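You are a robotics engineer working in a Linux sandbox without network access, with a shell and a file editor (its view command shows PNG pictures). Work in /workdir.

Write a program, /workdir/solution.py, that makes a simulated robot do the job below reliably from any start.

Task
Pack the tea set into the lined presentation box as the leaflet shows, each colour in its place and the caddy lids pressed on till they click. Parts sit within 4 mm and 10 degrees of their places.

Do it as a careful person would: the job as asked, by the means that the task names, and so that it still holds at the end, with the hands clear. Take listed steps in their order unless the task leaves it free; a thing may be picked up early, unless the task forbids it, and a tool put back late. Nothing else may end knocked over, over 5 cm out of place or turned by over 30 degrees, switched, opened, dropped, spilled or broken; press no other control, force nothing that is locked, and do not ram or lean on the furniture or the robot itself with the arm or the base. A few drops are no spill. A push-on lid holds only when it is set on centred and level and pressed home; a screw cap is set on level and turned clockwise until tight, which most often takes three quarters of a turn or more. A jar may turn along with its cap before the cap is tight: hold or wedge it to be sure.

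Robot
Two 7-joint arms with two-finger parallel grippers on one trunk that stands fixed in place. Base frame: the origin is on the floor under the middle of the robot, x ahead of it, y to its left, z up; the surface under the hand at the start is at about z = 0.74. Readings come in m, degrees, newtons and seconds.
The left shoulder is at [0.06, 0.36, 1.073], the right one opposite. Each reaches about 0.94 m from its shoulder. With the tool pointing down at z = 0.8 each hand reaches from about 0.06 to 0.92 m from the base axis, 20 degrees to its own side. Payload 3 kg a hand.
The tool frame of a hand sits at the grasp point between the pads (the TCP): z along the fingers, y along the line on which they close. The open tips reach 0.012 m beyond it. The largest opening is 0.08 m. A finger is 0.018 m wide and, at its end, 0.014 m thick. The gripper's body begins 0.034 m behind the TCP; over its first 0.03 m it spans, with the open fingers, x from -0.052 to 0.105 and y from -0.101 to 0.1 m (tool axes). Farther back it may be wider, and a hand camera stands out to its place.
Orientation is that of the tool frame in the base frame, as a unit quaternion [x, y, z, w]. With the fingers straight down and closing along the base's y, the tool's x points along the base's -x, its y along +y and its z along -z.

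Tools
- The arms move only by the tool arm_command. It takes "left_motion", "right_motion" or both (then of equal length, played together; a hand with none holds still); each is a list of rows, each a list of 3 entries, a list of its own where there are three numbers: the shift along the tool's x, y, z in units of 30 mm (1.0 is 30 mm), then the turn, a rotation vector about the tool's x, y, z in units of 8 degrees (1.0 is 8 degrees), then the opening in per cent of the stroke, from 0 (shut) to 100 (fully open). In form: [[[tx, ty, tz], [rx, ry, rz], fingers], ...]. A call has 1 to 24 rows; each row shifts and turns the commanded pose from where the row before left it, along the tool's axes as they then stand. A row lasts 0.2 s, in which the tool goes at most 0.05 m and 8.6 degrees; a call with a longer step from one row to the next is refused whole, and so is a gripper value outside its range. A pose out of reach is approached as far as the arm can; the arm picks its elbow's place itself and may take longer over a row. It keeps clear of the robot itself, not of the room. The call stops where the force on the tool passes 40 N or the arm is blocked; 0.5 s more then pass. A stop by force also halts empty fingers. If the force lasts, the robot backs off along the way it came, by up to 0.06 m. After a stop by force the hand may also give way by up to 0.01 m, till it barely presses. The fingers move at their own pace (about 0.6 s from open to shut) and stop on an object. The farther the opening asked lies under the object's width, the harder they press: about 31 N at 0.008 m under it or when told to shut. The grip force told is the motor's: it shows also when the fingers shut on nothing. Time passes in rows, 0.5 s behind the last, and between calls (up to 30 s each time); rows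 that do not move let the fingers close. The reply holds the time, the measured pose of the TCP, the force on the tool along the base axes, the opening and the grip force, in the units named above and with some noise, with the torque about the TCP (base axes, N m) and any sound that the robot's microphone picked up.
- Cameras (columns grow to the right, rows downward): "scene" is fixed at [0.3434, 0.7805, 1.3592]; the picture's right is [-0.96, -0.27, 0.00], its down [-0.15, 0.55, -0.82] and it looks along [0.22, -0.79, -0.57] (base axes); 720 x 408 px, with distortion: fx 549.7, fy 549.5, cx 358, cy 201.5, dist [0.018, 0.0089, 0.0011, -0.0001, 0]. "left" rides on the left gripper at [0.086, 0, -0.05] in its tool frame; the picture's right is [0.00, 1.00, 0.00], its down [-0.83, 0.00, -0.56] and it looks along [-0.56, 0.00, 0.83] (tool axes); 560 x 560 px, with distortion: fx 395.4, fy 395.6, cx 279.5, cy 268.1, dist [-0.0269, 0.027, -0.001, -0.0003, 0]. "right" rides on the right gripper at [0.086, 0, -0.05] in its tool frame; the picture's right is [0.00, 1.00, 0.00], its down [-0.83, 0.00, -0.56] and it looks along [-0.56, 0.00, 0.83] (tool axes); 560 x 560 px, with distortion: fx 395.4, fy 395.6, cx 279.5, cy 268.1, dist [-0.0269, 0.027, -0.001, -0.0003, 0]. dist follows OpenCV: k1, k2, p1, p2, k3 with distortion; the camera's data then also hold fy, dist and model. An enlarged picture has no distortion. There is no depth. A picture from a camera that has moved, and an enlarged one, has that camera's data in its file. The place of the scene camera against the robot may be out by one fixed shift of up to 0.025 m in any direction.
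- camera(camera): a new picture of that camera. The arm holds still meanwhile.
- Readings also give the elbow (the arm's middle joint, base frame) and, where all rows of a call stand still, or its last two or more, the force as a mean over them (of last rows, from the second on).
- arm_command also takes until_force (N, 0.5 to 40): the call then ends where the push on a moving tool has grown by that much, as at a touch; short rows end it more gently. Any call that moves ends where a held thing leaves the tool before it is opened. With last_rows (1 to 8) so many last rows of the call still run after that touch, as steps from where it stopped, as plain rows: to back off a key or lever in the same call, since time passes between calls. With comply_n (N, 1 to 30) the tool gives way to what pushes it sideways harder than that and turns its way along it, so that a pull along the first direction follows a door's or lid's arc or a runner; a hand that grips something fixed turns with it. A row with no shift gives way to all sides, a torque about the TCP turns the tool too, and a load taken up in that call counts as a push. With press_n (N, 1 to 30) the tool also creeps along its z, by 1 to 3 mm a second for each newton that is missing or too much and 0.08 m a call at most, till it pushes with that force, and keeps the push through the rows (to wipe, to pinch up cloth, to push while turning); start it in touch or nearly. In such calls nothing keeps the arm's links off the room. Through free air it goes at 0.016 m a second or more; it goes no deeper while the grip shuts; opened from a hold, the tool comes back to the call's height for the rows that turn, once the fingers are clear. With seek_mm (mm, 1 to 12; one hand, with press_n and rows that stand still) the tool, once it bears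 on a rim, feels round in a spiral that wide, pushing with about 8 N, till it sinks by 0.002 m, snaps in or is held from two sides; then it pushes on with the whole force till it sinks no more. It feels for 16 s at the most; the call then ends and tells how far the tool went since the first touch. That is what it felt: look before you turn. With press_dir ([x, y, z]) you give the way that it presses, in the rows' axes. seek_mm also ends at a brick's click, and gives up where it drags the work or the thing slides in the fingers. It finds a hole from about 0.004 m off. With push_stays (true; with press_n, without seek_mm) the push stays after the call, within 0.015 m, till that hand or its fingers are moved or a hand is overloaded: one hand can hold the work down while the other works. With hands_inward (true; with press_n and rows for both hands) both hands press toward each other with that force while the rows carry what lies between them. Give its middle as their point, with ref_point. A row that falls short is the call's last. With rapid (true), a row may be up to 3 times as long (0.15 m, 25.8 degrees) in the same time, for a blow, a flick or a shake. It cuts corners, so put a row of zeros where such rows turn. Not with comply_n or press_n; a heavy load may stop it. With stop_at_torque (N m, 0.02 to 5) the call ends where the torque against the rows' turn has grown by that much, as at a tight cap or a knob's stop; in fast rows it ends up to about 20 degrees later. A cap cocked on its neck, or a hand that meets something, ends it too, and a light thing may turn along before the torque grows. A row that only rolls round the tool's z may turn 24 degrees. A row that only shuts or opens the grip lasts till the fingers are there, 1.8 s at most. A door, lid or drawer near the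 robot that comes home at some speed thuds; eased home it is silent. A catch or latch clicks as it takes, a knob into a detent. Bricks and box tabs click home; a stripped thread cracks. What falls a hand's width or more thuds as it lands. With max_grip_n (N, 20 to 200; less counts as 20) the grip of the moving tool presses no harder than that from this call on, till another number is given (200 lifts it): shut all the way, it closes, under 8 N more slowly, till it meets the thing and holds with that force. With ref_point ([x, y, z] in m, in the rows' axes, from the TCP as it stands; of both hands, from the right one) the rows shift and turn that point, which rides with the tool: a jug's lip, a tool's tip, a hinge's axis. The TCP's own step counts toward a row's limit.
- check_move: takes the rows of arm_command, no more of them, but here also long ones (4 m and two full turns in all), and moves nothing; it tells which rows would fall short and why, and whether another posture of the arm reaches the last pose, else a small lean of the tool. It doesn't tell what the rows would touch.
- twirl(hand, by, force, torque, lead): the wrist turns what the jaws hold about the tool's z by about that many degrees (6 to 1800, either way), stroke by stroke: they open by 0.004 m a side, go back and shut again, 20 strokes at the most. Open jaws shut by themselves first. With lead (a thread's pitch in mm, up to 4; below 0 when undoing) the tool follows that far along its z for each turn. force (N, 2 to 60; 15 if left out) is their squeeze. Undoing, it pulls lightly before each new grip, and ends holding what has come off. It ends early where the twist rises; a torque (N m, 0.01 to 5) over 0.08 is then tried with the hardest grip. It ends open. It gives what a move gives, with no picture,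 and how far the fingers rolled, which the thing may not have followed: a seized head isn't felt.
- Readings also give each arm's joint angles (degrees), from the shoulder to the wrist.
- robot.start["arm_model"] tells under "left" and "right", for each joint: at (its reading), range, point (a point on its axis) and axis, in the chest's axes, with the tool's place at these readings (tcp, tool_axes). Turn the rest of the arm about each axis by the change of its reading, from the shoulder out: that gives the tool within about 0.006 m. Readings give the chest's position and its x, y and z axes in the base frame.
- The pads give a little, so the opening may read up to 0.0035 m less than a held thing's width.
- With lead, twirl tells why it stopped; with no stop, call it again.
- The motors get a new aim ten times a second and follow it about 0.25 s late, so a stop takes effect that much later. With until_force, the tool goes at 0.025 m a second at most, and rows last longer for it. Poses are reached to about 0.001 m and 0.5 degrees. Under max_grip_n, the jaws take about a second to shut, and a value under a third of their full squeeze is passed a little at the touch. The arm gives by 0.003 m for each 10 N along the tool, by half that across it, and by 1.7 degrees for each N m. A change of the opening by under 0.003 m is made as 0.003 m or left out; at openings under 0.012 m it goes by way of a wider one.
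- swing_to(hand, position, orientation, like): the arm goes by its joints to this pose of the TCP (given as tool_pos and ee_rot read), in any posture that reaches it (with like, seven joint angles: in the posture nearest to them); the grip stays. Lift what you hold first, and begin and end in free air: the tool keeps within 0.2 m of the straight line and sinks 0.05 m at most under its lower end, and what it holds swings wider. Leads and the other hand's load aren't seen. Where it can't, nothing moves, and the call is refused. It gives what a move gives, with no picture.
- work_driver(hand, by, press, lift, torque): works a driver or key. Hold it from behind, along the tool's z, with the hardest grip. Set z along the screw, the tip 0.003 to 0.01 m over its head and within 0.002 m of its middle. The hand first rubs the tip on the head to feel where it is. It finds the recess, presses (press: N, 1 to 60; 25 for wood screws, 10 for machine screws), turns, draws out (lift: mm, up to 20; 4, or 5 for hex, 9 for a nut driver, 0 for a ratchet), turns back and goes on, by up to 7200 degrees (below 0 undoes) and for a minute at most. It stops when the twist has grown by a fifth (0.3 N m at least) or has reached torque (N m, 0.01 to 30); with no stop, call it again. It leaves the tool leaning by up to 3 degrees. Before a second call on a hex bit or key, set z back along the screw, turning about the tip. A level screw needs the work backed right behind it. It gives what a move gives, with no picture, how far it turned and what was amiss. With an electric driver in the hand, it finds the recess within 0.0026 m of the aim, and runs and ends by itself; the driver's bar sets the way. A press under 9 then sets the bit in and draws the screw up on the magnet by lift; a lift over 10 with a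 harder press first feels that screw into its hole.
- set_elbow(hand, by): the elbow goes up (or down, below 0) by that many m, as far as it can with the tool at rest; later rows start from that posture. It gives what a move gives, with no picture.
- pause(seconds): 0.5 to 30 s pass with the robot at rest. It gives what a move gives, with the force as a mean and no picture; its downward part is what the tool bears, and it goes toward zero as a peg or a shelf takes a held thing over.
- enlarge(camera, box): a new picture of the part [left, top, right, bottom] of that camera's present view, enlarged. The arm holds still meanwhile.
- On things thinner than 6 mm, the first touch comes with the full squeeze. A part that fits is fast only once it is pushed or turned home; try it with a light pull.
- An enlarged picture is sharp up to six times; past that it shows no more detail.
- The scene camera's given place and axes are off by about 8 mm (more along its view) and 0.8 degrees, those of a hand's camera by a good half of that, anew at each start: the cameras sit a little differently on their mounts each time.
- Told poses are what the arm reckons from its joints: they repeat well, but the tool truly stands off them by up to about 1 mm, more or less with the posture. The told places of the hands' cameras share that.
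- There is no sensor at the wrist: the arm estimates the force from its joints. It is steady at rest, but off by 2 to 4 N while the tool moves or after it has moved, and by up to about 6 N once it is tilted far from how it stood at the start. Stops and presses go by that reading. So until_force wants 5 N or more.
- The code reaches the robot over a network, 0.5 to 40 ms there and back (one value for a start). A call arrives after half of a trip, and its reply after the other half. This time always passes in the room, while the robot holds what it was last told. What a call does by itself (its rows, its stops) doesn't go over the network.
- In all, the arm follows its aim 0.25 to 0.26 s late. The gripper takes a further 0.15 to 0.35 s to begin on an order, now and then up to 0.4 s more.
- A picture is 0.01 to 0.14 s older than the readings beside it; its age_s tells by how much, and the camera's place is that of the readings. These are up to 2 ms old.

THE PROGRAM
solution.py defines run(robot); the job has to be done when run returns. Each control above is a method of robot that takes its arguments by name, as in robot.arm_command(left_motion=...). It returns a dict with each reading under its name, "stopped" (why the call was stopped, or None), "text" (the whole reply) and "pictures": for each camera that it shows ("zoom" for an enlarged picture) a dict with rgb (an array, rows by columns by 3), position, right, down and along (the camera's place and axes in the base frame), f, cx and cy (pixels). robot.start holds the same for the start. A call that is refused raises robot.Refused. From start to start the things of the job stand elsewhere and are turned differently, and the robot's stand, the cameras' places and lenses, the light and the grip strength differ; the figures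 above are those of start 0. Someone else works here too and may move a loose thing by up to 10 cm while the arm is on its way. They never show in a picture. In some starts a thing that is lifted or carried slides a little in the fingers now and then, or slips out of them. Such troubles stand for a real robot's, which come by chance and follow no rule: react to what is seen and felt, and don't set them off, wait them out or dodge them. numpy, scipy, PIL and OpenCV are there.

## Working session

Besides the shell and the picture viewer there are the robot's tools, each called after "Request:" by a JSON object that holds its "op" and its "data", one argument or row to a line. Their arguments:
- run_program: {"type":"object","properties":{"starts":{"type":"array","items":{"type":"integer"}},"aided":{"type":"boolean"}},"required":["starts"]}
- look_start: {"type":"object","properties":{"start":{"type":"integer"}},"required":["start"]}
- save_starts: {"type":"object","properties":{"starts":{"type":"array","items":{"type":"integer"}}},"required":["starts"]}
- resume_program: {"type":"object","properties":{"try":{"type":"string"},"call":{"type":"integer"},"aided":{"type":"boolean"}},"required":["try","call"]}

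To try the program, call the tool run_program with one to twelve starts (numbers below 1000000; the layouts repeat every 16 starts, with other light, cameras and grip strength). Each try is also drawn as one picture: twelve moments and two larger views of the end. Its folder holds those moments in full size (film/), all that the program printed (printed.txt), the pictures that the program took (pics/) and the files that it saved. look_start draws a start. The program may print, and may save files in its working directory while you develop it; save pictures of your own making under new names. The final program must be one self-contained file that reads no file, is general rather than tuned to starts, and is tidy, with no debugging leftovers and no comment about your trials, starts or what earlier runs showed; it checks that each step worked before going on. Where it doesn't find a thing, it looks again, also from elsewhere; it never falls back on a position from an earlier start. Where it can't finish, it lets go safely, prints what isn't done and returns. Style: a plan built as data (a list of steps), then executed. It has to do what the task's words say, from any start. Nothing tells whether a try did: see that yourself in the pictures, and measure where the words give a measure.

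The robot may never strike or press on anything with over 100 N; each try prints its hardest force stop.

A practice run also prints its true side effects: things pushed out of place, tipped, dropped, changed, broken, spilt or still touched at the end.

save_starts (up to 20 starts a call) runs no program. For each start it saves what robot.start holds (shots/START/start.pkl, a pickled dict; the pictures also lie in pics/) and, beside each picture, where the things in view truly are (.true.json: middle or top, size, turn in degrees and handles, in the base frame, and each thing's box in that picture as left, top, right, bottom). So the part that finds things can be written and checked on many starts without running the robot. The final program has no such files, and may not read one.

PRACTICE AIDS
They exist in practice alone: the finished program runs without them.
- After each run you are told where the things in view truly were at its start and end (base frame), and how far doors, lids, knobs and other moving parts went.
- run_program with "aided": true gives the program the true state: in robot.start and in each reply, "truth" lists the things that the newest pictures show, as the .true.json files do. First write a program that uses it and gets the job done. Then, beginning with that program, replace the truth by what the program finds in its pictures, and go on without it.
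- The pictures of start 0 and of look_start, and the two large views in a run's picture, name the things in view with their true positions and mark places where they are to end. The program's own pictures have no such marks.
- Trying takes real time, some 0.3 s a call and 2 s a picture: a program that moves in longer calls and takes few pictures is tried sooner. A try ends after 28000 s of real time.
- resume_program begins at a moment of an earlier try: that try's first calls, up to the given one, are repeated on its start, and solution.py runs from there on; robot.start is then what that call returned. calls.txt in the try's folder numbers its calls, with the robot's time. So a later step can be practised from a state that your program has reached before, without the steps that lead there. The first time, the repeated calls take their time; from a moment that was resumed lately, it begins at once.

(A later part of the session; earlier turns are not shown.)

```bash
cd /workdir && cat src/30_scene.py
```

```text
# ---------------------------------------------------------------------------
# The scene: where everything is
# ---------------------------------------------------------------------------

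TABLE_HEIGHT = 0.74
WORK_AREA = (0.28, -0.56), (1.02, 0.50)
SIDE_TABLE = (0.2, -0.11, -0.28)
RACK_FLOOR = 5 * MM
RISE = [0, 0, 2 * MM, 0, 0, 0]


class Trouble(Exception):
    """Something did not go as expected; the job looks again and goes on from what it finds."""


class Thing:
    def __init__(self, name, sort, colour=None):
        self.name, self.kind, self.shape, self.colour = name, sort, sort.shape, colour
        self.pose = None        # where it was last seen
        self.lost = True        # it is not there any more, or has not been seen yet
        self.held = False
        self.base = None        # the thing in or on which it sits, once it is packed
        self.clicked = False

    @property
    def place(self):
        return self.pose[:3, 3]

    def skin(self):
        return apply(self.pose, self.shape.skin)


def colour_error(found, expected):
    """About 1 where a colour is too far off to be the expected one."""
    error = np.linalg.norm((found - expected) / [0.6, 0.2 + 0.25 * abs(expected[1]), 0.17])
    return error if np.isfinite(error) else 9.0


def best_turn(sort, pose, views, lead=0.0):
    """The pose turned about its own axis so that the part's marks show best, if that is better by the lead."""
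    if not sort.marks or not views:
        return pose
    turns = np.arange(0, 360, 3 if isinstance(sort.shape, Round) else 180)
    poses, answer = pose @ level(0, 0, 0, turns), np.zeros(len(turns))
    shares = np.array([1 / np.linalg.norm(view.origin - pose[:3, 3]) for view in views])
    for (points, weights), (view, share) in itertools.product(sort.marks, zip(views, shares / shares.sum())):
        pixels = view.project(points @ poses[:, :3, :3].transpose(0, 2, 1) + pose[:3, 3])
        values, shown = (view.sample(pixels) / view.eye.wood @ weights).mean(1), view.shows(pixels).all(1)
        if shown.any():
            answer += share * shown * (values - np.median(values[shown]))
    if len(turns) > 2:
        answer = gaussian_filter1d(answer, 1.5, mode="wrap") - gaussian_filter1d(answer, 10, mode="wrap")
    return poses[answer.argmax()] if answer.max() > answer[0] + lead else pose


class Scene:
    def __init__(self):
        self.table = TABLE_HEIGHT
        self.parts = {name: Thing(name, *look) for name, look in PARTS.items()}
        self.box, self.leaflet, self.rack = Thing("box", BOX), Thing("leaflet", LEAFLET), Thing("rack", RACK)
        self.clutter = np.zeros((0, 3))     # the rough outline of whatever else stands about
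        self.taken = np.zeros((0, 2))       # places that are not bare table

    def __getitem__(self, name):
        return self.box if name == "box" else self.parts[name]

    def known(self, but=None):
        things = [self.box, self.leaflet, self.rack, *self.parts.values()]
        return [thing for thing in things if not (thing.lost or thing.held or thing is but)]

    def obstacles(self, but=None):
        return np.vstack([thing.skin() for thing in self.known(but)])

    def over_box(self, points, margin=0.0):
        return (np.abs(apply(inverse(self.box.pose), points)[..., :2]) < BOX.shape.half + margin).all(-1)

    def seat(self, step, poses=None):
        """Where a step's part belongs, with its base where it is or at one of the given poses."""
        x, y, z, turn = step.seat
        base = self[step.base].pose if poses is None else poses[self[step.base]]
        return level(*apply(base, np.array([x, y, z]) * MM), yaw_of(self.box.pose) + turn)

    def move(self, thing, pose):
        """Note a thing's new pose; what sits in it goes along."""
        for rider in self.parts.values():
            if rider.base is thing:
                self.move(rider, pose @ inverse(thing.pose) @ rider.pose)
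        thing.pose, thing.lost = pose, False

    # -- measuring a thing whose place is roughly known

    def vessel(self, thing, pose):
        """The part on which a thing at this pose sits, if there is one."""
        return next((other for other in self.known(but=thing) if other.colour and overlap(other, pose[:3, 3])
                     and other.place[2] < pose[2, 3] - other.shape.height / 2), None)

    def floor(self, thing, pose):
        """The height below which the outline of a thing at this pose is hidden by what it sits in."""
        if vessel := self.vessel(thing, pose):
            return vessel.place[2] + vessel.shape.height - 2 * MM
        if thing is not self.box and self.over_box(pose[:3, 3]):
            return self.table + Case.LINING + MM
        racked = thing.kind is COASTER and pose[2, 3] > self.table + RACK_FLOOR / 2
        return self.table + RACK.shape.height if racked else 0.0

    def clear_view(self, view, thing, pose):
        """The view without what stands in front of a thing at this pose."""
        view, vessel = view.copy(), self.vessel(thing, pose)
        distance = np.linalg.norm((pose[:3, 3] - view.origin)[:2])
        for other in self.known(but=thing):
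            if other is self.box:
                hides = not self.over_box(pose[:3, 3]) and self.over_box(np.linspace(pose[:3, 3], view.origin)).any()
            elif other in (self.leaflet, self.rack, vessel):
                hides = False
            else:
                hides = (thing is self.box or overlap(other, pose[:3, 3])
                         or np.linalg.norm((other.place - view.origin)[:2]) < distance)
            if hides:
                skin = other.skin()
                view.blank(skin[skin[:, 2] >= self.floor(other, other.pose) - 2 * MM])
        return view

    def measure(self, thing, views, freedom, pose=None):
        """Fit a thing near a pose, or turned round there if its marks say so. Another part's colour scores nothing."""
        pose = thing.pose if pose is None else pose
        views = [self.clear_view(view, thing, pose) for view in views if view.covers(pose, thing.shape.span)]
        match = fit(thing.shape, pose, views, freedom, floor=self.floor(thing, pose))
        lead, margin = (0.1, -0.04) if thing.kind is PITCHER or thing.kind is POT_LID else (0, 0.02)
        turned = best_turn(thing.kind, match.pose, views, lead)
        if abs(wrap(yaw_of(turned) - yaw_of(match.pose))) > 5:
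            other = fit(thing.shape, turned, views, freedom, floor=self.floor(thing, pose))
            match = other if other.score > match.score + margin else match
        if thing.colour and match.seen:
            found = tint(views, apply(match.pose, thing.kind.paint))
            errors = [colour_error(found, other.colour) for other in self.parts.values() if other.kind is thing.kind]
            if colour_error(found, thing.colour) > 1.3 and min(errors) < 0.6:
                return match._replace(score=0.0)
        return match

    def remeasure(self, thing, views):
        """Measure a standing part again. Tells whether it was there."""
        match = self.measure(thing, views, standing(thing.kind, 4 * MM))
        thing.lost = match.score < 0.5 or match.seen < 0.25
        if not thing.lost:
            self.move(thing, match.pose)
        return not thing.lost

    def measure_box(self, views, shift):
        """Measure the box again. Tells whether it may still be there."""
        pose = raised(self.box.pose, self.table - self.box.place[2])
        match = self.measure(self.box, views, on_table(shift, 250 * shift) + [RISE], pose)
        if match.score > 0.6 and match.seen > 0.08:
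            self.move(self.box, match.pose)
        return match.score > 0.45 or match.seen < 0.15

    def measure_held(self, thing, view, hold):
        """A held part's pose in the tool's frame, or None. It may have slid down between the pads, and swung."""
        pose, pivot, across = view.tool @ hold, view.tool[:3, 3], view.tool[:3, 1]
        ahead = unit(np.cross(across, UP))
        slips = np.array([np.r_[MM * ahead, 0, 0, 0], np.r_[MM * np.cross(across, ahead), 0, 0, 0],
                          np.r_[0, 0, 0, np.radians(across)]])
        spin = [np.r_[0, 0, 0, pose[:3, 2]] * (0.06 if isinstance(thing.shape, Round) else 0.02)]
        freedom = [*2.2 * slips, np.r_[1.2 * MM * across, 0, 0, 0]] + (spin if thing.kind.turns else [])

        def best_of(starts):
            matches = [fit(thing.shape, twisted(pose, np.dot(start, slips), pivot), [view], freedom, pivot)
                       for start in itertools.product(*starts)]
            return max(matches, key=lambda match: match.score)

        best = best_of([[0], [0], [0]])
        for doubt, margin, starts in ((0.93, 0.06, [[0], range(3, 19, 3), [0]]),
                                      (0.72, 0.12, [(-4, 0, 4), range(0, 17, 4), range(-20, 21, 5)])):
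            if best.score < doubt and (slid := best_of(starts)).score > best.score + margin:
                best = slid
        return inverse(view.tool) @ best.pose if best.score > 0.55 else None

    def sits_right(self, step, views):
        """Whether the views show a packed part at its seat; None if they show too little of it."""
        part, seat = self[step.part], self.seat(step)
        start, freedom = level(*seat[:3, 3], yaw_of(part.pose)), standing(part.kind, 3 * MM)
        if part.kind is COASTER:    # the slot holds its foot, but lets it lean
            freedom = on_table(MM, 1) + [np.r_[0, 0, 0, np.radians(6) * start[:3, 1]]]
        match = self.measure(part, views, freedom, start)
        higher = self.measure(part, views, freedom + [RISE], raised(start, 3 * MM))
        match = higher if higher.score > match.score + 0.1 and higher.pose[2, 3] > seat[2, 3] else match
        if match.seen < 0.2:
            return None
        if match.score < 0.45:
            return False
        self.move(part, match.pose)
        off = inverse(seat) @ match.pose
        middle = apply(off, part.shape.height / 2 * UP)
        turn = min((abs(wrap(yaw_of(off) - turn)) for turn in part.kind.turns or ()), default=0)
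        play = (3.2 if step.base == "box" else 5) * MM      # a vessel has some play of its own
        return bool(np.linalg.norm(middle[:2]) < play and off[2, 3] < 3 * MM and turn < (16 if part.kind is POT_LID else 8))

    def review(self, views, area):
        """Measure again what the views show, and search the area for what is not where it was."""
        if not self.measure_box(views, 6 * MM):
            self.move(self.box, self.find_box(views).pose)
        loose = [thing for thing in self.parts.values() if thing.base is None and not thing.held]
        for thing in loose:
            if thing.pose is not None and self.measure(thing, views, standing(thing.kind, MM)).seen > 0.7:
                self.remeasure(thing, views)
        for in_box in (False, True):
            self.search([thing for thing in loose if thing.lost], views, area, in_box)

    # -- searching

    def find_box(self, views):
        chart = Chart(*WORK_AREA, 4 * MM)
        field = edge_field(views, chart, self.table + Case.LINING)
        poses = propose(BOX.shape, field, chart, self.table, 3, np.arange(0, 360, 4))
        matches = [fit(BOX.shape, pose, views, on_table(8 * MM, 2)) for pose in poses]
        best = max(matches, key=lambda match: match.score * min(match.seen, 1), default=None)
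        if not best or best.score < 0.2:
            raise Trouble("the box was not found")
        return best

    def find_leaflet(self, views):
        chart = Chart(*WORK_AREA, 4 * MM)
        poses = propose(LEAFLET.shape, edge_field(views, chart, self.table + 5 * MM), chart, self.table, 12,
                        np.arange(-40, 41, 2))
        freedom = [[8 * MM, 0, 0, 0, 0, 0], [0, 60 * MM, 0, 0, 0, 0], [0, 0, 0, 0, 0, 0.025]]
        matches = [fit(LEAFLET.shape, pose, views, freedom) for pose in poses]
        best = max(matches, key=lambda match: match.score * min(match.seen, 1), default=None)
        if best and best.score > 0.55:
            self.move(self.leaflet, fit(LEAFLET.shape, best.pose, views, on_table(12 * MM, 0.5)).pose)

    def sightings(self, sort, views, chart, fields, foot):
        """Matches of one kind of part standing at this height, each with its colour."""
        top = round(foot + sort.shape.plan[0][0, 2], 3)
        if top not in fields:
            fields[top] = edge_field(views, chart, top)
        yaws = np.arange(0, 180, 4) if isinstance(sort.shape, Angular) else [0]
        for pose in propose(sort.shape, fields[top], chart, foot, 28 if sort is CUP else 14, yaws):
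            in_box = self.over_box(pose[:3, 3])
            if in_box != (foot > self.table + RACK_FLOOR + MM):
                continue
            pose = best_turn(sort, pose, views)
            match = fit(sort.shape, pose, views, standing(sort, 2.5 * MM), floor=in_box * (self.table + Case.LINING))
            if match.score > (0.68 if in_box else 0.5) and match.seen > 0.45:
                yield match, tint(views, apply(match.pose, sort.paint))

    def search(self, things, views, area, in_box=False):
        """Share the best sightings out among lost parts: one spot each, the nearer to where it was, the better."""
        chart, fields, offers = Chart(*area, 1.5 * MM), {}, []
        for sort in {id(thing.kind): thing.kind for thing in things}.values():
            feet = (Case.FLOOR, Case.LINING) if in_box else (0, RACK_FLOOR) if sort is COASTER else (0,)
            for foot in feet:
                for match, colour in self.sightings(sort, views, chart, fields, self.table + foot):
                    offers += [(thing, match, colour) for thing in things if thing.kind is sort]
        spots, best = [], {}
        for thing, match, colour in offers:
            place = match.pose[:3, 3]
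            if colour_error(colour, thing.colour) > 1 or any(
                    overlap(other, place) for other in self.known() if other.colour):
                continue
            away = np.linalg.norm((place - (self.box if thing.pose is None else thing).place)[:2])
            worth = 1 + match.score - 0.3 * colour_error(colour, thing.colour) - 2 * away * (thing.kind is CUP)
            spot = next((k for k, other in enumerate(spots) if np.linalg.norm(other - place[:2]) < 14 * MM), len(spots))
            if spot == len(spots):
                spots.append(place[:2])
            key = things.index(thing), spot
            if worth > best.get(key, (0,))[0]:
                best[key] = worth, match.pose
        table = np.zeros((len(things), len(spots)))
        for key, (worth, _) in best.items():
            table[key] = worth
        for key in zip(*linear_sum_assignment(-table)):
            if key in best:
                self.move(things[key[0]], best[key][1])

    def find_rack(self):
        """The rack lies under the coasters; they are numbered along it."""
        coasters = [thing for thing in self.parts.values() if thing.kind is COASTER and not thing.lost]
        if coasters:
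            poses = sorted((thing.pose for thing in coasters), key=lambda pose: pose[:3, 3] @ coasters[0].pose[:3, 0])
            for thing, pose in zip(coasters, poses):
                thing.pose = pose
            self.move(self.rack, level(*np.mean(poses, 0)[:2, 3], self.table, yaw_of(poses[0])))

    def take_stock(self, views):
        """Calibrate each camera on the box, then find the leaflet, the parts and whatever else stands about."""
        groups = [[view for view in views if view.eye is eye] for eye in dict.fromkeys(view.eye for view in views)]
        poses = []
        for group in groups:
            match = calibrate(group, BOX.shape, self.find_box(group).pose, 0.01)
            if match.score < 0.7:
                raise Trouble("the box was not found")
            poses.append(match.pose)
        if abs(np.mean(poses, 0)[2, 3] - self.table) > 3 * MM:
            self.table = np.mean(poses, 0)[2, 3]
        for group, pose in zip(groups, poses):
            self.move(self.box, calibrate(group, BOX.shape, raised(pose, self.table - pose[2, 3]), 0).pose)
            self.learn_wood(group)
        self.find_leaflet(views)
        self.search(list(self.parts.values()), views, WORK_AREA)
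        self.find_rack()
        self.carve(views)

    def learn_wood(self, views):
        """The table's colour in one camera's pictures."""
        grid = np.stack(np.meshgrid(np.arange(0.33, 0.85, 0.02), np.arange(-0.36, 0.38, 0.02), self.table), -1)
        grid = grid.reshape(-1, 3)[~self.over_box(grid.reshape(-1, 3), 0.03)]
        views[0].eye.wood = np.median(np.vstack([colours(view, grid) for view in views]), 0)

    def carve(self, views):
        """Outline whatever else stands about: the space through which no view sees a bare table top."""
        chart = Chart(np.array(WORK_AREA[0]) - 0.06, np.array(WORK_AREA[1]) + 0.04, 6 * MM)
        cells = chart.places(*np.indices(chart.shape))
        explained = cKDTree(self.obstacles()[:, :2]).query(cells, distance_upper_bound=0.02)[0] < 13 * MM
        heights, cross = self.table + np.arange(0, 0.2, 0.012), cv2.getStructuringElement(cv2.MORPH_CROSS, (3, 3))
        bare = np.array([np.any([bare_tops(view, chart, height) for view in views], 0) for height in heights])
        solid = np.any([cv2.morphologyEx(np.uint8(~explained & ~wood), cv2.MORPH_OPEN, cross) for wood in bare[:2, 0]], 0)
        self.taken = cells[solid]
        solid &= ~verge(solid)
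        footprint, layers = cv2.dilate(np.uint8(solid), cross) > 0, []
        for height, (wood, grey) in zip(heights, bare):
            borne = cv2.dilate(np.uint8(solid), cross, iterations=2) > 0
            solid = borne & footprint & ~wood & ~(grey & (cells[..., 1] > 0))
            wide = cv2.dilate(np.uint8(solid), cross)
            shell = cells[wide > cv2.erode(wide, cross)]
            layers.append(np.c_[shell, np.full(len(shell), height + 6 * MM)])
        self.clutter = np.vstack(layers)


def bare_tops(view, chart, height):
    """Where on a level plane a view sees through to the wooden table, and where to the grey one on its left."""
    flat, seen = view.flatten(chart, height)
    hue = np.log((flat + 8) / (view.eye.wood + 8)) @ OPPONENT
    glare = (flat[..., 0] > 235) & (flat[..., 2] < flat[..., 0] - 25) & (flat[..., 1] > 190)
    return (seen & (glare | (np.abs(hue) < [0.9, 0.07, 0.11]).all(2)),
            seen & (np.abs(hue - SIDE_TABLE) < [0.25, 0.05, 0.07]).all(2))


def verge(solid):
    """The strip of a chart just beyond the table's near and left edges, where nothing stands."""
    rows, columns = np.indices(solid.shape)
    near, left = np.argmax(solid.mean(1) < 0.6), solid.shape[1] - np.argmax(solid.mean(0)[::-1] < 0.6)
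    return (rows < near + 2) | ((columns >= left - 2) & (columns < left + 6))


def standing(sort, shift):
    """The freedom of a part that stands upright."""
    return on_table(shift, 15 if sort is TEAPOT else 5 if sort.turns else 0)


def overlap(thing, place):
    """Whether a sighting at this place is just the known thing."""
    return np.linalg.norm((thing.place - place)[:2]) < (12 if thing.kind is COASTER else 20) * MM
```

```bash
cd /workdir && cat src/40_reach.py src/50_planner.py
```

```text
# ---------------------------------------------------------------------------
# Reach and room: which poses a hand can take, and how it gets from one to another.
# A stance is a tool pose as (x, y, z, yaw, pitch, roll), with the yaw counted the way the wrist has to turn.
# ---------------------------------------------------------------------------

RELEASE_PLAYS = np.array([12, 6, 2.4]) * MM


def pose_of(stances):
    return frame(attitude(stances[..., 3:]), stances[..., :3])


def between(start, end, stride, turn):
    """Evenly spaced stances after the start, up to the end, no further apart than the stride and the turn."""
    change = end - start
    count = int(max(np.linalg.norm(change[:3]) / stride, np.linalg.norm(change[3:]) / turn)) + 1
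    return np.linspace(start, end, count + 1)[1:]


class Arm:
    """The reach of one arm with its elbow up."""
    UPPER, FORE, FLANGE, OFFSET = 0.3266, 0.3928, 0.207, 0.088

    def __init__(self, shoulder):
        self.shoulder, self.side = np.array(shoulder), np.sign(shoulder[1])

    def forearm(self, wrist):
        span = np.linalg.norm(wrist, axis=-1)
        bend = np.arccos(np.clip((span ** 2 + self.FORE ** 2 - self.UPPER ** 2) / (2 * span * self.FORE), -1, 1))
        slope = (np.arcsin(wrist[..., 2] / span) - bend - np.radians(12.1))[..., None]
        return np.cos(slope) * unit(wrist * [1, 1, 0]) + np.sin(slope) * UP

    def posture(self, tools):
        """The wrist's place as seen from the shoulder, and how far it swings, bends and twists from mid-range."""
        ahead = tools[..., :3, 2]
        flange = tools[..., :3, 3] - self.FLANGE * ahead - self.shoulder
        across = unit(np.cross(ahead, flange * [1, 1, 0]))
        out = np.cross(across, ahead)
        forearm = self.forearm(flange - self.OFFSET * out)
        bend = np.arctan2(dot(forearm, out), dot(forearm, ahead))
        swing = np.arctan2(dot(forearm, across), np.maximum(dot(forearm, out), 0.25))
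        twist = np.degrees(np.arctan2(dot(tools[..., :3, 0], across), -dot(tools[..., :3, 0], out)))
        wrist = flange - self.OFFSET * (np.cos(swing)[..., None] * out + np.sin(swing)[..., None] * across)
        return wrist, self.side * np.degrees(swing), np.degrees(bend), wrap(self.side * twist + 45)

    def strain(self, tools):
        """The price of holding these poses; infinite where the arm can't."""
        wrist, swing, bend, twist = self.posture(tools)
        return (np.interp(np.linalg.norm(wrist, axis=-1), [0.2, 0.69, 0.71, 0.7178], [0, 0, 0.6, 2], np.inf, np.inf)
                + np.interp(np.abs(swing), [15, 45], [0, 2], right=np.inf)
                + np.interp(bend, [-15, 0, 12], [6, 3, 0], left=np.inf)
                + np.interp(np.abs(twist), [159, 161], [0, 0.5], right=np.inf)
                + np.interp(np.abs(twist + swing), [140, 159, 164, 205], [0, 1, 4, 6], right=np.inf)
                + np.interp(self.side * tools[..., 1, 3], [-0.28, -0.1], [1, 0], left=np.inf))

    def stance(self, tools):
        angles = angles_of(tools[..., :3, :3])
        out = tools[..., :3, 3] - self.shoulder
        middle = np.degrees(np.arctan2(out[..., 1], out[..., 0])) - 45 * self.side
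        angles[..., 0] = middle + wrap(angles[..., 0] - middle)
        return np.concatenate([tools[..., :3, 3], angles], -1)

    def drawn_in(self, stance, radius):
        """The stance moved toward the shoulder till it is within this radius of it."""
        out = (stance[:3] - self.shoulder)[:2]
        return np.r_[self.shoulder[:2] + out * min(1, radius / np.linalg.norm(out)), stance[2:]]


class Room:
    """What a hand has to keep off: the table, things at given poses, and the clutter, whose outline is only rough."""

    def __init__(self, scene, poses):
        points = np.vstack([np.zeros(3)] + [apply(pose, thing.shape.skin) for thing, pose in poses.items()]) - MM * UP
        self.table, self.points, self.clutter = scene.table, np.asfortranarray(points), np.asfortranarray(scene.clutter)
        self.tall = cKDTree(self.points[self.points[:, 2] > self.table + 0.035])

    def gap(self, tools, boxes, limit):
        boxes, rise = np.asarray(boxes), tools[:, 2, :3]
        lowest = (rise @ boxes.sum(1).T - np.abs(rise) @ (boxes[:, 1] - boxes[:, 0]).T).min(1) / 2 + tools[:, 2, 3]
        return np.minimum(gaps(self.points, tools, boxes, limit), lowest - self.table + MM)

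    def body_gap(self, arm, tools, limit):
        wrist = arm.shoulder + arm.posture(tools)[0]
        return np.minimum(self.gap(tools, HAND_BOXES, limit), self.tall.query(wrist, distance_upper_bound=0.1)[0] - 0.075)

    def rate(self, arm, tools, grasps, letting_go=False):
        """The price of gripping or letting go at each tool pose, and the opening that leaves the most room there."""
        plays, ease = (RELEASE_PLAYS, 1.2 * MM) if letting_go else (grasps.plays, 0)
        price, opening = arm.strain(tools), np.zeros(len(tools))
        live = np.isfinite(price)
        if live.any():
            price[live] += crowding(self.body_gap(arm, tools[live], 7 * MM))
            live = np.isfinite(price)
        if live.any():
            fingers = [finger_boxes(grasps.width + play) for play in plays]
            room = np.array([self.gap(tools[live], boxes, min(play / 2 + MM, 7 * MM))
                             for boxes, play in zip(fingers, plays)])
            clutter = gaps(self.clutter, tools[live], [*HAND_BOXES, *fingers[0]], 10 * MM)
            price[live] += crowding(room.max(0) + ease) + np.interp(clutter / MM, [-15, 0, 10], [15, 3, 0])
            opening[live] = grasps.width + plays[room.argmax(0)]
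        return price, opening

    def route(self, arm, start, goal, boxes, loaded):
        """Stances from one tool pose to another: up, across as low as is safe, and down. The boxes ride along."""
        start, goal = arm.stance(start), arm.stance(goal)
        best, best_price = None, np.inf
        lowest = self.table + 0.06 - (np.vstack([corners(box) for box in boxes]) @ attitude(start[3:])[2]).min()
        for height, (detour, radius), upright in itertools.product(
                (0, 0.02, 0.04, 0.07, 0.11, 0.16, 0.23), enumerate((1.0, 0.76, 0.68, 0.6)), (False, True)):
            price = 8 * height + 0.3 * detour + 0.2 * upright
            if price >= best_price or (upright and loaded):
                continue
            first, last = (np.r_[end[:2], max(end[2], lowest + height), end[3:]] for end in (start, goal))
            across = [first, arm.drawn_in(first, radius), arm.drawn_in(last, radius), last]
            if upright:
                across[1:3] = [stance * [1, 1, 1, 1, 0, 0] for stance in across[1:3]]
            stances = np.vstack([between(a, b, 0.02, 7) for a, b in zip(across, across[1:])])
            tools = pose_of(stances)
            price += np.minimum(arm.strain(tools).max() / 3, 20) + 20 * (np.abs(arm.stance(tools) - stances).max() > 90)
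            if price < best_price:
                gap = min(self.body_gap(arm, tools, 0.02).min(), self.gap(tools, boxes, 0.02).min())
                clutter = gaps(self.clutter, tools, [*HAND_BOXES, *boxes], 0.02).min()
                price += np.interp(gap / MM, [-10, 2, 8, 20], [60, 8, 3, 0]) + np.interp(clutter / MM, [0, 20], [4, 0])
            if price < best_price:
                best, best_price = [start, *across, goal], price
        if best_price > 18:
            raise Trouble("there is no clear way for the hand")
        return best


# ---------------------------------------------------------------------------
# Choosing the next move
# ---------------------------------------------------------------------------

# A pick is a way to take a part up; if it isn't direct, the part is set down on the table to be taken anew.
Pick = namedtuple("Pick", "price step hand grasps tool hold opening direct", defaults=(False,))
# A put is a way to set the held part down at a pose; it is let go `drop` above that.
Put = namedtuple("Put", "price pose opening drop")

REGRIP_PRICE, RAKE_PRICE = 3.0, 20.0
ANY_TURN = np.arange(0, 360, 10)


def cheapest(options):
    return min((option for option in options if option and np.isfinite(option.price)),
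               key=lambda option: option.price, default=None)


def raking(tools):
    """The shift by which a hand that is laid far over draws a thing toward itself."""
    return frame(np.eye(3), -0.06 * unit(tools[..., :3, 2] * [1, 1, 0]))


class Planner:
    def __init__(self, scene, hands):
        self.scene, self.hands = scene, hands
        self.failed = []        # tool poses at which a part could not be taken

    def room(self, part=None, packed=(), without=()):
        """The room round a part as it is now, or as it will be once some steps are done."""
        poses = {thing: thing.pose for thing in self.scene.known(but=part) if thing not in without}
        for step in packed:
            if self.scene[step.part] is not part:
                poses[self.scene[step.part]] = self.scene.seat(step, poses)
        return Room(self.scene, poses)

    def seats(self, step, turns):
        """The poses at which a step's part may be let go, and how far above its seat they are."""
        drops = np.repeat(sorted({0, step.slack * MM}), len(turns))
        return self.scene.seat(step) @ level(0, 0, 0, np.resize(turns, len(drops))), drops

    def rate_picks(self, part, hand, grasps, room):
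        tools = part.pose @ grasps.tools
        price, opening = room.rate(hand.arm, tools, grasps)
        live = np.isfinite(price)
        if grasps.rough and live.any():
            swept = np.minimum(gaps(room.points, (tools @ grasps.holds)[live], [bounds(part.shape.skin)], MM),
                               gaps(room.points, tools[live], finger_boxes(grasps.width + grasps.plays[-1] / 2), MM))
            price[live] += np.interp(swept / MM, [-6, 0], [8, 0], left=np.inf)
        for tool in self.failed:
            price += 4 * alike(tools, tool, 0.02, 25)
        return price + grasps.prices + hand.effort(tools), opening

    def rate_seat(self, step, hand, grasps, room):
        """The price of packing the part with each of these grasps."""
        turns = self.scene[step.part].kind.turns
        poses, drops = self.seats(step, turns or (0,))
        prices = np.min([room.rate(hand.arm, raised(pose, drop) @ grasps.tools, grasps, True)[0] + 0.7 * (drop > 0)
                         for pose, drop in zip(poses, drops)], 0)
        return prices if turns else np.full(len(prices), prices.min())

    def search(self, step, room, onward, limit=np.inf):
        """The cheapest pick below a limit, where onward(hand, grasps, prices) adds the price of what follows."""
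        part, best = self.scene[step.part], None
        for grasps, hand in itertools.product(part.kind.grasps, self.hands):
            if grasps.prices.min() >= limit:
                break
            price, opening = self.rate_picks(part, hand, grasps, room)
            if price.min() < limit:
                price = price + onward(hand, grasps, price)
            k = price.argmin()
            if price[k] < limit:
                limit = price[k]
                best = Pick(limit, step, hand, grasps, part.pose @ grasps.tools[k], grasps.holds[k], opening[k])
        return best

    def any_pick(self, step, room):
        return self.search(step, room, lambda *_: 0)

    def direct(self, step):
        room = self.room(self.scene[step.part])
        pick = self.search(step, room, lambda hand, grasps, _:
                           np.inf if grasps.rough else self.rate_seat(step, hand, grasps, room))
        return pick and pick._replace(direct=True)

    def ideal(self, step):
        """The hand and grasp that will pack a step's part best; the tool is given in the part's frame."""
        part = self.scene[step.part]
        room, best = self.room(part, [other for other in PLAN if other.stage < step.stage]), None
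        for grasps, hand in itertools.product(part.kind.grasps, self.hands):
            if not grasps.rough and not (best and grasps.prices.min() >= best.price):
                price = grasps.prices + self.rate_seat(step, hand, grasps, room)
                k = price.argmin()
                best = cheapest([best, Pick(price[k], step, hand, grasps, grasps.tools[k], grasps.holds[k], None)])
        return best

    def relay(self, step, limit=np.inf):
        """The best way to bring a part to where it is easier to take."""
        part, ideal = self.scene[step.part], self.ideal(step)
        extra = REGRIP_PRICE + (ideal.price if ideal else 0)

        def onward(hand, grasps, prices):
            put = self.rest(step, hand, grasps, grasps.holds[prices.argmin()], ideal)
            return np.where(np.arange(len(prices)) == prices.argmin(), put.price if put else np.inf, np.inf)

        pick = self.search(step, self.room(part), onward, limit - extra)
        return pick and pick._replace(price=pick.price + extra)

    def seat(self, step, hand, grasps, hold):
        """The best way to pack the part that the hand holds; `hold` is the part's pose in the tool's frame."""
        part = self.scene[step.part]
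        poses, drops = self.seats(step, part.kind.turns or ANY_TURN)
        if part.kind.turns is None:
            poses = poses @ level(0, 0, 0, wrap(yaw_of(hand.tool @ hold) - yaw_of(poses[0])))
        tools = raised(poses, drops) @ inverse(hold)
        price, opening = self.room(part).rate(hand.arm, tools, grasps, True)
        return cheapest(map(Put, price + 0.7 * (drops > 0) + hand.effort(tools, stay=2.5), poses, opening, drops))

    def push(self, step):
        """The best way to press a lid that sits on its caddy."""
        lid, options = self.scene[step.part], []
        room = self.room(lid)
        for pushes, hand in itertools.product(LID_PUSHES, self.hands):
            price = self.rate_picks(lid, hand, pushes, room)[0]
            options.append(Pick(price.min(), step, hand, pushes, lid.pose @ pushes.tools[price.argmin()], None, 0))
        return cheapest(options)

    def rake(self, step):
        """The best way to draw the scoop nearer, with the tips of the shut fingers in its channel."""
        scoop, options = self.scene[step.part], []
        room = self.room(scoop)
        for rakes, hand in itertools.product(SCOOP_RAKES, self.hands) if scoop.kind is SCOOP else ():
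            tools = scoop.pose @ rakes.tools
            price = RAKE_PRICE + self.rate_picks(scoop, hand, rakes, room)[0]
            price += room.rate(hand.arm, raking(tools) @ tools, rakes)[0]
            for k in np.flatnonzero(np.isfinite(price)):
                if gaps(room.points, (raking(tools[k]) @ scoop.pose)[None], [bounds(scoop.shape.skin)], 0.02) > 0.01:
                    options.append(Pick(price[k], step, hand, rakes, tools[k], None, 0))
        return cheapest(options)

    def free_spots(self, part, room, hands):
        """Open places on the table, well apart, each with its price."""
        chart = Chart((0.36, -0.36), (0.82, 0.36), 0.015)
        spots = chart.places(*np.indices(chart.shape)).reshape(-1, 2)
        free = cKDTree(np.vstack([room.points[:, :2], self.scene.taken])).query(spots)[0] - part.shape.span
        price = np.interp(free, [0.015, 0.04, 0.08], [3, 0.8, 0], left=np.inf)
        price += np.linalg.norm(spots - part.place[:2], axis=1)
        for hand in hands:
            price += np.interp(np.linalg.norm(spots - hand.arm.shoulder[:2], axis=1), [0.35, 0.48, 0.72, 0.8],
                               [1, 0, 0, 1], right=np.inf)
        while np.isfinite(price.min()):
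            spot = spots[price.argmin()]
            yield spot, price.min()
            price[np.linalg.norm(spots - spot, axis=1) < 0.07] = np.inf

    def rest(self, step, hand, grasps, hold, ideal):
        """The best way to stand the held part on the table, for its ideal grasp to take it. A coaster would topple."""
        part, best = self.scene[step.part], None
        if part.kind is COASTER:
            return None
        room = self.room(part)
        spots = self.free_spots(part, room, [hand, ideal.hand] if ideal else [hand])
        for spot, spot_price in itertools.islice(spots, 10):
            if best and spot_price >= best.price - 0.3:
                break
            poses = level(*spot, self.scene.table, ANY_TURN)
            price, opening = room.rate(hand.arm, poses @ inverse(hold), grasps, True)
            if ideal:
                onward = room.rate(ideal.hand.arm, poses @ ideal.tool, ideal.grasps)[0]
                price += onward if part.kind.turns else onward.min()
            price += spot_price + np.abs(wrap(ANY_TURN - yaw_of(part.pose))) / 600
            best = cheapest([best, *map(Put, price, poses, opening, itertools.repeat(0))])
        return best

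    def early(self, stage):
        """A pick that fetches a later part now, because the packed box would be in the way of the hand by then."""
        for step in PLAN:
            part = self.scene[step.part]
            if step.stage > stage and part.base is None and not part.lost:
                then = self.any_pick(step, self.room(part, [other for other in PLAN if other.stage <= step.stage]))
                if not then or then.price > 7:
                    now = self.any_pick(step, self.room(part))
                    pick = now and (not then or now.price < then.price - 2) and self.relay(step)
                    if pick:
                        return pick
        return None

    def unblock(self, step):
        """A pick that takes away a loose part which is in the way of the hand."""
        part = self.scene[step.part]
        loose = {self.scene[other.part]: other for other in PLAN if other is not step
                 and not self.scene[other.part].lost and self.scene[other.part].base is None}
        pick = self.any_pick(step, self.room(part, without=loose))
        for thing, other in loose.items() if pick else ():
            if gaps(thing.skin(), pick.tool[None], [*HAND_BOXES, *finger_boxes(pick.opening)], 7 * MM) < 4 * MM:
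                away = self.relay(other)
                if away:
                    return away
        return None

    def choose(self, steps):
        """The pick that gets on best with these steps: the first that is easy, or else the least hard."""
        options = []
        for step in steps:
            pick = self.direct(step)
            if not pick or pick.price > REGRIP_PRICE + 1:
                pick = self.relay(step, pick.price if pick else np.inf) or pick
            if pick and pick.price < 7:
                return pick
            options += [pick, self.rake(step)]
        return cheapest(options) or next(filter(None, map(self.unblock, steps)), None)
```

```bash
cd /workdir && cat src/60_hand.py src/70_job.py
```

```text
# ---------------------------------------------------------------------------
# A hand: its moves, its grip and its camera
# ---------------------------------------------------------------------------

FULL_OPENING = WIDEST * MM
CAMERA_PLACE, CAMERA_SQUINT = np.array([86, 0, -50]) * MM, 34.2
TOUCH_N = 7

# grasps: the family of grasps that holds the part;  hold: the part's pose in the tool's frame
Load = namedtuple("Load", "step part grasps hold")


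class Hand:
    def __init__(self, robot, name):
        self.robot, self.name, self.eye, self.load = robot, name, Eye(), None
        self.arm = Arm(np.add(robot.start["chest position"], robot.start["arm_model"][name]["point"][0]))
        self.home = pose_of(np.array([0.38, 0.47 * self.arm.side, 1.08, 0, 0, 0]))
        self.opening, self.heard = FULL_OPENING, ""
        self.read(robot.start)

    def read(self, reply):
        self.tool = frame(Rotation.from_quat(reply[self.name + "_ee_rot"]).as_matrix(), reply[self.name + "_tool_pos"])
        self.width, self.elbow = reply[self.name + "_grip_width"], np.array(reply[self.name + "_elbow"])
        self.heard += reply.get("heard") or ""

    def near(self, tool, distance, angle):
        return alike(self.tool, tool, distance, angle)

    def effort(self, tools, stay=0.4):
        """A small price for going to each pose, so that of equal choices the nearest one wins."""
        change = self.arm.stance(tools) - self.arm.stance(self.tool)
        way, turn = np.linalg.norm(change[..., :2], axis=-1), np.linalg.norm(change[..., 3:], axis=-1)
        return way + turn / 500 + stay * ((way > 0.01) | (turn > 4))

    def holding(self):
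        grasps = self.load.grasps
        return max(MM, grasps.width - 5 * MM) < self.width < grasps.width + (12 if grasps.rough else 4) * MM

    def clicked(self):
        return "snap" in self.heard or "click" in self.heard

    def boxes(self):
        """The fingers and their load, in the tool's frame."""
        if not self.load:
            return finger_boxes(max(self.width, self.opening))
        return np.vstack([finger_boxes(self.width), [bounds(apply(self.load.hold, self.load.part.shape.skin))]])

    def raise_elbow(self):
        """Bring the elbow back up if it has swung out to one side."""
        wrist, elbow = self.arm.posture(self.tool)[0], self.elbow - self.arm.shoulder
        side = unit(np.cross(UP, wrist))
        if abs(elbow @ side) > 0.5 * elbow @ np.cross(unit(wrist), side):
            with contextlib.suppress(self.robot.Refused):
                self.read(self.robot.set_elbow(hand=self.name, by=0.3))

    def play(self, poses, **options):
        """Go through these poses, a row each. Tells whether the arm was stopped on the way."""
        steps = inverse(np.vstack([[self.tool], poses[:-1]])) @ poses
        turns = np.degrees(Rotation.from_matrix(steps[:, :3, :3]).as_rotvec())
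        fingers = float(min(100, 100 * self.opening / FULL_OPENING))
        rows = [[(step[:3, 3] / 0.03).tolist(), (turn / 8).tolist(), fingers] for step, turn in zip(steps, turns)]
        for first in range(0, len(rows), 24):
            try:
                reply = self.robot.arm_command(**{self.name + "_motion": rows[first:first + 24]}, **options)
            except self.robot.Refused as refusal:
                raise Trouble(f"a move was refused: {refusal}") from refusal
            self.read(reply)
            if self.load and not self.holding():
                raise Trouble(f"the {self.load.part.name} slipped out of the fingers")
            if reply["stopped"]:
                return True
        return False

    def follow(self, stances, stride=0.045):
        """Go through free air by way of these stances, with a short rest at each, and make sure of the arrival."""
        goal = pose_of(stances[-1])
        for _ in range(3):
            way = [self.arm.stance(self.tool)]
            for stance in stances:
                if np.abs((stance - way[-1]) / [MM, MM, MM, 1, 1, 1]).max() > 1:
                    way += [*between(way[-1], stance, stride, 7.2), stance]
            if self.play(pose_of(np.array(way[1:] + way[-1:]))):
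                raise Trouble("the hand met something on its way")
            if self.near(goal, 3 * MM, 1.5):
                return
            if not self.near(goal, 0.05, 20):
                break
            stances = stances[-1:]
        raise Trouble("the hand did not get to where it was sent")

    def lift(self, height, stride=0.012):
        self.follow([self.arm.stance(raised(self.tool, height))], stride)

    def slide(self, poses, stride, force=TOUCH_N):
        """Go gently through these poses till something is felt. Tells whether something was."""
        stances = self.arm.stance(np.array([self.tool, *poses]))
        way = np.vstack([between(a, b, stride, 2) for a, b in zip(stances, stances[1:])])
        return self.play(pose_of(way), until_force=force)

    def lower(self, tool, stride, force=TOUCH_N):
        """Get right above a pose and go down to it. Tells whether something was felt on the way."""
        return self.slide([raised(tool, max(0, self.tool[2, 3] - tool[2, 3] - MM)), tool], stride, force)

    def feel_in(self):
        """Feel round for the hole on whose rim the load has caught."""
        self.play(self.tool[None], press_n=9, seek_mm=4, press_dir=(-self.tool[2, :3]).tolist())

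    def grip(self, opening):
        self.opening = opening
        self.play(self.tool[None])

    def look(self):
        """A picture, taken once the arm has come to rest."""
        picture = self.robot.camera(camera=self.name)["pictures"][self.name]
        return View(picture, self.eye, self.tool, self.width)

    def viewpoint(self, target, distance, yaw, elevation):
        """The tool pose from which the camera looks down at a target; the yaw counts toward the arm's own side."""
        rotation = attitude([yaw * self.arm.side, 90 - elevation - CAMERA_SQUINT, 0])
        along = turn_matrix([0, -CAMERA_SQUINT, 0])[:, 2]
        return frame(rotation, target - rotation @ (CAMERA_PLACE + distance * along))


# ---------------------------------------------------------------------------
# The job
# ---------------------------------------------------------------------------

# Each hand's views of the table: (x, y toward its own side, distance, yaw, elevation)
SURVEY = [(0.58, 0.48, 0.42, 0, 72), (0.45, 0.24, 0.42, 0, 80), (0.78, 0.27, 0.45, 0, 62),
          (0.76, 0.03, 0.46, -25, 60), (0.50, 0.00, 0.40, -70, 75), (0.80, 0.02, 0.40, -185, 88),
          (0.82, 0.32, 0.40, -170, 88), (0.74, 0.50, 0.40, -150, 88), (0.60, 0.50, 0.40, -75, 70)]
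# Views of one place: (yaw, elevation)
GLANCES = [(0, 75), (-75, 75), (-165, 85), (0, 58), (40, 65), (-40, 62), (-120, 80), (-25, 48), (25, 48)]

HOVER = 70 * MM         # a part is looked at from this far above its grasp
POISE = 28 * MM         # and, with its seat, from this far above where the two first touch
CLICK_N = 28
TRIES = 7


class Job:
    def __init__(self, robot):
        self.hands = [Hand(robot, "left"), Hand(robot, "right")]
        self.scene = Scene()
        self.planner = Planner(self.scene, self.hands)
        self.setbacks = dict.fromkeys(PLAN, 0)

    # -- getting about and looking

    def go(self, hand, tool):
        hand.raise_elbow()
        hand.follow(self.planner.room().route(hand.arm, hand.tool, tool, hand.boxes(), bool(hand.load)))

    def park(self, hand):
        if not hand.near(hand.home, 0.02, 10):
            self.go(hand, hand.home)

    def travel(self, hand, tool):
        """Take one hand somewhere, with the other out of its way."""
        self.park(self.hands[1 - self.hands.index(hand)])
        self.go(hand, tool)

    def view_from(self, hand, tool):
        self.travel(hand, tool)
        view = hand.look()
        if hand.load:
            view.blank(apply(hand.tool, corners(hand.boxes()[-1], 4 * MM)))
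        return view

    def survey(self, shift=0.0):
        views = []
        for hand in self.hands:
            hand.opening = FULL_OPENING
            views += [self.view_from(hand, hand.viewpoint([x + shift, y * hand.arm.side, self.scene.table], *angle))
                      for x, y, *angle in SURVEY]
        return views

    def glance(self, place, count, hand=None, distance=0.33):
        """A few views of one place, from different sides."""
        hand = hand or min(self.hands, key=lambda hand: np.linalg.norm(hand.arm.shoulder - place))
        hand.opening = hand.opening if hand.load else FULL_OPENING
        tools = np.array([hand.viewpoint(place, distance, *angle) for angle in GLANCES])
        price = hand.arm.strain(tools) + 9 * (self.planner.room().body_gap(hand.arm, tools, 0.03) < 0.02)
        return [self.view_from(hand, tool) for tool in tools[price < 3][:count]]

    def take_stock(self):
        for shift in (0.0, -0.04, 0.02):
            try:
                return self.scene.take_stock(self.survey(shift))
            except Trouble as trouble:
                print(f"{trouble}; looking again")
        raise Trouble("the table could not be made out")

    def find(self, part):
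        """Look for a part round where it last was, and failing that, all over the table."""
        if part.pose is not None:
            self.scene.review(self.glance(part.place, 3), (part.place[:2] - 0.17, part.place[:2] + 0.17))
        if part.lost:
            self.scene.review(self.survey(-0.02), WORK_AREA)
        if part.lost:
            raise Trouble(f"the {part.name} was not found")

    # -- taking a part up

    def approach(self, pick):
        """Look at the part from above its grasp and choose the grasp again, till the choice stands."""
        part = self.scene[pick.step.part]
        for _ in range(3):
            hand, hand.opening = pick.hand, pick.opening
            if not self.scene.remeasure(part, [self.view_from(hand, raised(pick.tool, HOVER))]):
                raise Trouble(f"the {part.name} is not where it was")
            again = self.planner.direct(pick.step) if pick.direct else self.planner.relay(pick.step)
            if not again or again.price > pick.price + REGRIP_PRICE:
                break
            pick = again
            if pick.hand is hand and hand.near(raised(pick.tool, HOVER), 15 * MM, 12):
                return pick
        raise Trouble(f"the {part.name} needs another grasp")

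    def take(self, pick):
        hand, part = pick.hand, self.scene[pick.step.part]
        if abs(pick.opening - hand.opening) > MM:
            hand.grip(pick.opening)
        felt = hand.lower(raised(pick.tool, 26 * MM), 5 * MM) or hand.lower(pick.tool, 3 * MM)
        if not felt or hand.tool[2, 3] < pick.tool[2, 3] + 2 * MM:
            hand.grip(0)
            hand.load = Load(pick.step, part, pick.grasps, pick.hold)
            if hand.holding():
                part.held = True
                return hand.lift(0.03)
            hand.load = None
            hand.grip(pick.opening)
        self.planner.failed.append(pick.tool)
        part.lost = True
        raise Trouble(f"the {part.name} could not be gripped")

    def rake(self, pick):
        """Draw a part that lies too far out to be gripped nearer with the fingertips."""
        hand, part = pick.hand, self.scene[pick.step.part]
        hand.opening = 0
        there = self.scene.remeasure(part, [self.view_from(hand, raised(pick.tool, HOVER))])
        if not there or not (pick := self.planner.rake(pick.step)) or pick.hand is not hand:
            raise Trouble(f"the {part.name} is not where it was")
        self.travel(hand, raised(pick.tool, 0.03))
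        hand.lower(raised(pick.tool, 10 * MM), 5 * MM)
        hand.lower(raised(pick.tool, -3 * MM), MM, 5)
        start = hand.tool
        hand.slide([raking(start) @ start], 3 * MM, 12)
        self.scene.move(part, frame(np.eye(3), (hand.tool - start)[:3, 3] * [1, 1, 0]) @ part.pose)
        hand.lift(HOVER)
        self.scene.remeasure(part, [hand.look()])

    # -- setting it down

    def let_go(self, hand, opening, pose):
        part, hand.load = hand.load.part, None
        part.held = False
        self.scene.move(part, pose)
        hand.grip(opening)
        hand.lift(HOVER)

    def sight_load(self, hand):
        """Measure how the hand holds its part. Gives the picture without the part, or None if it wasn't made out."""
        view, part = hand.look(), hand.load.part
        hold = self.scene.measure_held(part, view, hand.load.hold)
        if hold is None:
            return None
        hand.load = hand.load._replace(hold=hold)
        view.blank(apply(hand.tool @ hold, part.shape.skin * 1.04))
        return view

    def set_aside(self, hand):
        """Stand the held part on a free spot of the table, or else back where it came from."""
        if not hand.load.grasps.rough:
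            self.sight_load(hand)
        step, part, grasps, hold = hand.load
        for tries_left in (3, 2, 1, 0):
            put = tries_left and self.planner.rest(step, hand, grasps, hold, self.planner.ideal(step))
            put = put or Put(0, part.pose, grasps.width + grasps.plays[-1], 0)
            tool = put.pose @ inverse(hold)
            self.travel(hand, raised(tool, 0.05))
            if not hand.lower(raised(tool, 14 * MM), 5 * MM) or not tries_left:
                hand.lower(raised(tool, -5 * MM), 2.5 * MM)
                return self.let_go(hand, put.opening, put.pose)
            self.scene.taken = np.vstack([self.scene.taken, put.pose[:2, 3]])
            hand.lift(0.04)

    def sight_base(self, hand, view):
        """Measure what the held part goes into. Tells whether the view showed it where it had been."""
        base = self.scene[hand.load.step.base]
        if base is self.scene.box:
            return self.scene.measure_box([view], 2 * MM) or self.scene.measure_box([view], 10 * MM)
        match = self.scene.measure(base, [view], standing(base.kind, 3 * MM) + [RISE])
        if match.score > 0.5:
            self.scene.move(base, match.pose)
        return match.score > 0.5

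    def seek_base(self, hand):
        """Look from farther off for the box, and for the vessel in it that is to take the held part."""
        views = self.glance(self.scene.box.place, 2, hand)
        self.scene.review(views, WORK_AREA)
        for step in PLAN:
            if step.part == hand.load.step.base:
                self.confirm(step, views)

    def insert(self, hand, put, feel):
        """Lower the held part into its seat, feeling for that if it catches. Tells whether it went in."""
        step, seat = hand.load.step, put.pose @ inverse(hand.load.hold)

        def caught(share):
            return hand.tool[2, 3] - seat[2, 3] > max(put.drop + 2.5 * MM, share * step.entry * MM)

        if hand.lower(raised(seat, (step.entry + 6) * MM), 5 * MM):
            return False
        hand.lower(raised(seat, put.drop or -2.5 * MM), 2 * MM)
        if caught(0.3) and feel:
            hand.feel_in()
        return not caught(0.6 if feel else 0.3)

    def pack(self, hand):
        step, part, grasps, _ = hand.load
        misses, sought = 0, False

        def poise():
            put = self.planner.seat(step, hand, grasps, hand.load.hold)
            return put, put and raised(put.pose, step.entry * MM + POISE) @ inverse(hand.load.hold)

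        for _ in range(5):
            put, above = poise()
            if not put or misses == 3:
                break
            self.travel(hand, above)
            view = self.sight_load(hand)
            if not view:
                break
            if not self.sight_base(hand, view) and not sought:
                sought = True
                self.seek_base(hand)
            put, above = poise()
            if put and hand.near(above, 8 * MM, 5):
                hand.heard = ""
                if self.insert(hand, put, feel=misses > 0 or step.click):
                    self.let_go(hand, put.opening, put.pose)
                    part.base, part.clicked = self.scene[step.base], hand.clicked()
                    self.confirm(step, [hand.look()])
                    return self.press(step) if step.click else None
                misses += 1
                hand.lift(above[2, 3] - hand.tool[2, 3])
        raise Trouble(f"the {part.name} did not go in")

    def confirm(self, step, views):
        """Make sure that a packed part sits at its seat, with more views if these leave a doubt."""
        part = self.scene[step.part]
        if self.scene.sits_right(step, views):
            return
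        views = self.glance(part.place + part.shape.height / 2 * UP, 3, distance=0.19)
        self.scene.measure_box(views, 6 * MM)
        if self.scene.sits_right(step, views) is False:
            part.base = None
            self.scene.remeasure(part, views)
            raise Trouble(f"the {part.name} does not sit right")

    def press(self, step):
        """Press a lid that sits on its caddy with the shut fingers, till it clicks."""
        lid, push = self.scene[step.part], self.planner.push(step)
        if not push:
            raise Trouble(f"there is no way to press the {lid.name}")
        hand, hand.opening, hand.heard = push.hand, 0, ""
        self.travel(hand, raised(push.tool, 0.03))
        hand.lower(raised(push.tool, 4 * MM), 5 * MM)
        hand.slide([raised(push.tool, -CLICK_N * 0.65 * MM)], MM, CLICK_N)
        hand.lift(HOVER)
        lid.clicked = lid.clicked or hand.clicked()
        self.confirm(step, [hand.look()])
        if not lid.clicked:
            raise Trouble(f"the {lid.name} did not click")

    # -- working through the plan

    def free(self, hand):
        """Raise a hand clear of the things, and rid it of its load."""
        if hand.load and not hand.holding():
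            part, pose, hand.load = hand.load.part, hand.tool @ hand.load.hold, None
            part.pose, part.lost, part.held = level(*pose[:2, 3], self.scene.table), True, False
        if hand.tool[2, 3] < self.scene.table + 0.1:
            hand.lift(self.scene.table + 0.12 - hand.tool[2, 3])
        if hand.load:
            self.set_aside(hand)

    def attempt(self, task, *arguments):
        """Do a task, and tell whether that went well. After a setback both hands are made free again."""
        tasks = [lambda: task(*arguments)] + 3 * [lambda: [self.free(hand) for hand in self.hands]]
        for number, action in enumerate(tasks):
            try:
                action()
                return number == 0
            except Trouble as trouble:
                print(trouble)
        return False

    def done(self, step):
        part = self.scene[step.part]
        return part.base is not None and (part.clicked or not step.click)

    def due(self, stage):
        """The steps of a stage that are not done, can be done, and have not been given up."""
        return [step for step in PLAN if step.stage == stage and not self.done(step)
                and (step.base == "box" or self.scene[step.base].base) and self.setbacks[step] < TRIES]

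    def carry_out(self, pick):
        if pick.hold is None:
            return self.rake(pick)
        pick = self.approach(pick)
        self.take(pick)
        if pick.direct:
            self.pack(pick.hand)
        else:
            self.set_aside(pick.hand)

    def try_pick(self, pick, step):
        went_well = self.attempt(self.carry_out, pick)
        self.setbacks[step] += 0.5 * (not pick.direct) if went_well else 1

    def work(self, stage):
        """Pack the parts of one stage, after fetching those of later stages that it would shut in."""
        while (pick := self.planner.early(stage)) and self.setbacks[pick.step] < 2:
            self.try_pick(pick, pick.step)
        while steps := self.due(stage):
            if step := next((step for step in steps if self.scene[step.part].base), None):
                self.setbacks[step] += 2 * (not self.attempt(self.press, step))
            elif step := next((step for step in steps if self.scene[step.part].lost), None):
                self.setbacks[step] += 0.25 if self.attempt(self.find, self.scene[step.part]) else TRIES / 3
            elif pick := self.planner.choose(steps):
                self.try_pick(pick, pick.step if pick.step in steps else steps[0])
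            else:
                print(f"there is no way to take the {steps[0].part}")
                self.setbacks[steps[0]] += TRIES / 2
                self.scene[steps[0].part].lost = True

    def inspect(self):
        """Look the box over; a part that does not sit right is due again."""
        views = self.glance(self.scene.box.place, 3)
        self.scene.review(views, WORK_AREA)
        covered = [part.base for part in self.scene.parts.values()]
        for step in PLAN:
            if self.scene[step.part].base and self.scene[step.part] not in covered:
                self.attempt(self.confirm, step, views)

    def execute(self):
        stages = sorted({step.stage for step in PLAN})
        self.take_stock()
        for _ in range(4):
            for stage in stages:
                self.work(stage)
            self.inspect()
            if not any(map(self.due, stages)):
                break

    def withdraw(self):
        for hand in self.hands:
            hand.opening = FULL_OPENING
            self.park(hand)


def run(robot):
    job = Job(robot)
    job.attempt(job.execute)
    job.attempt(job.withdraw)
    left = [step.part for step in PLAN if not job.done(step)]
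    print("Not done: " + ", ".join(left) if left else "The tea set is packed.")
```

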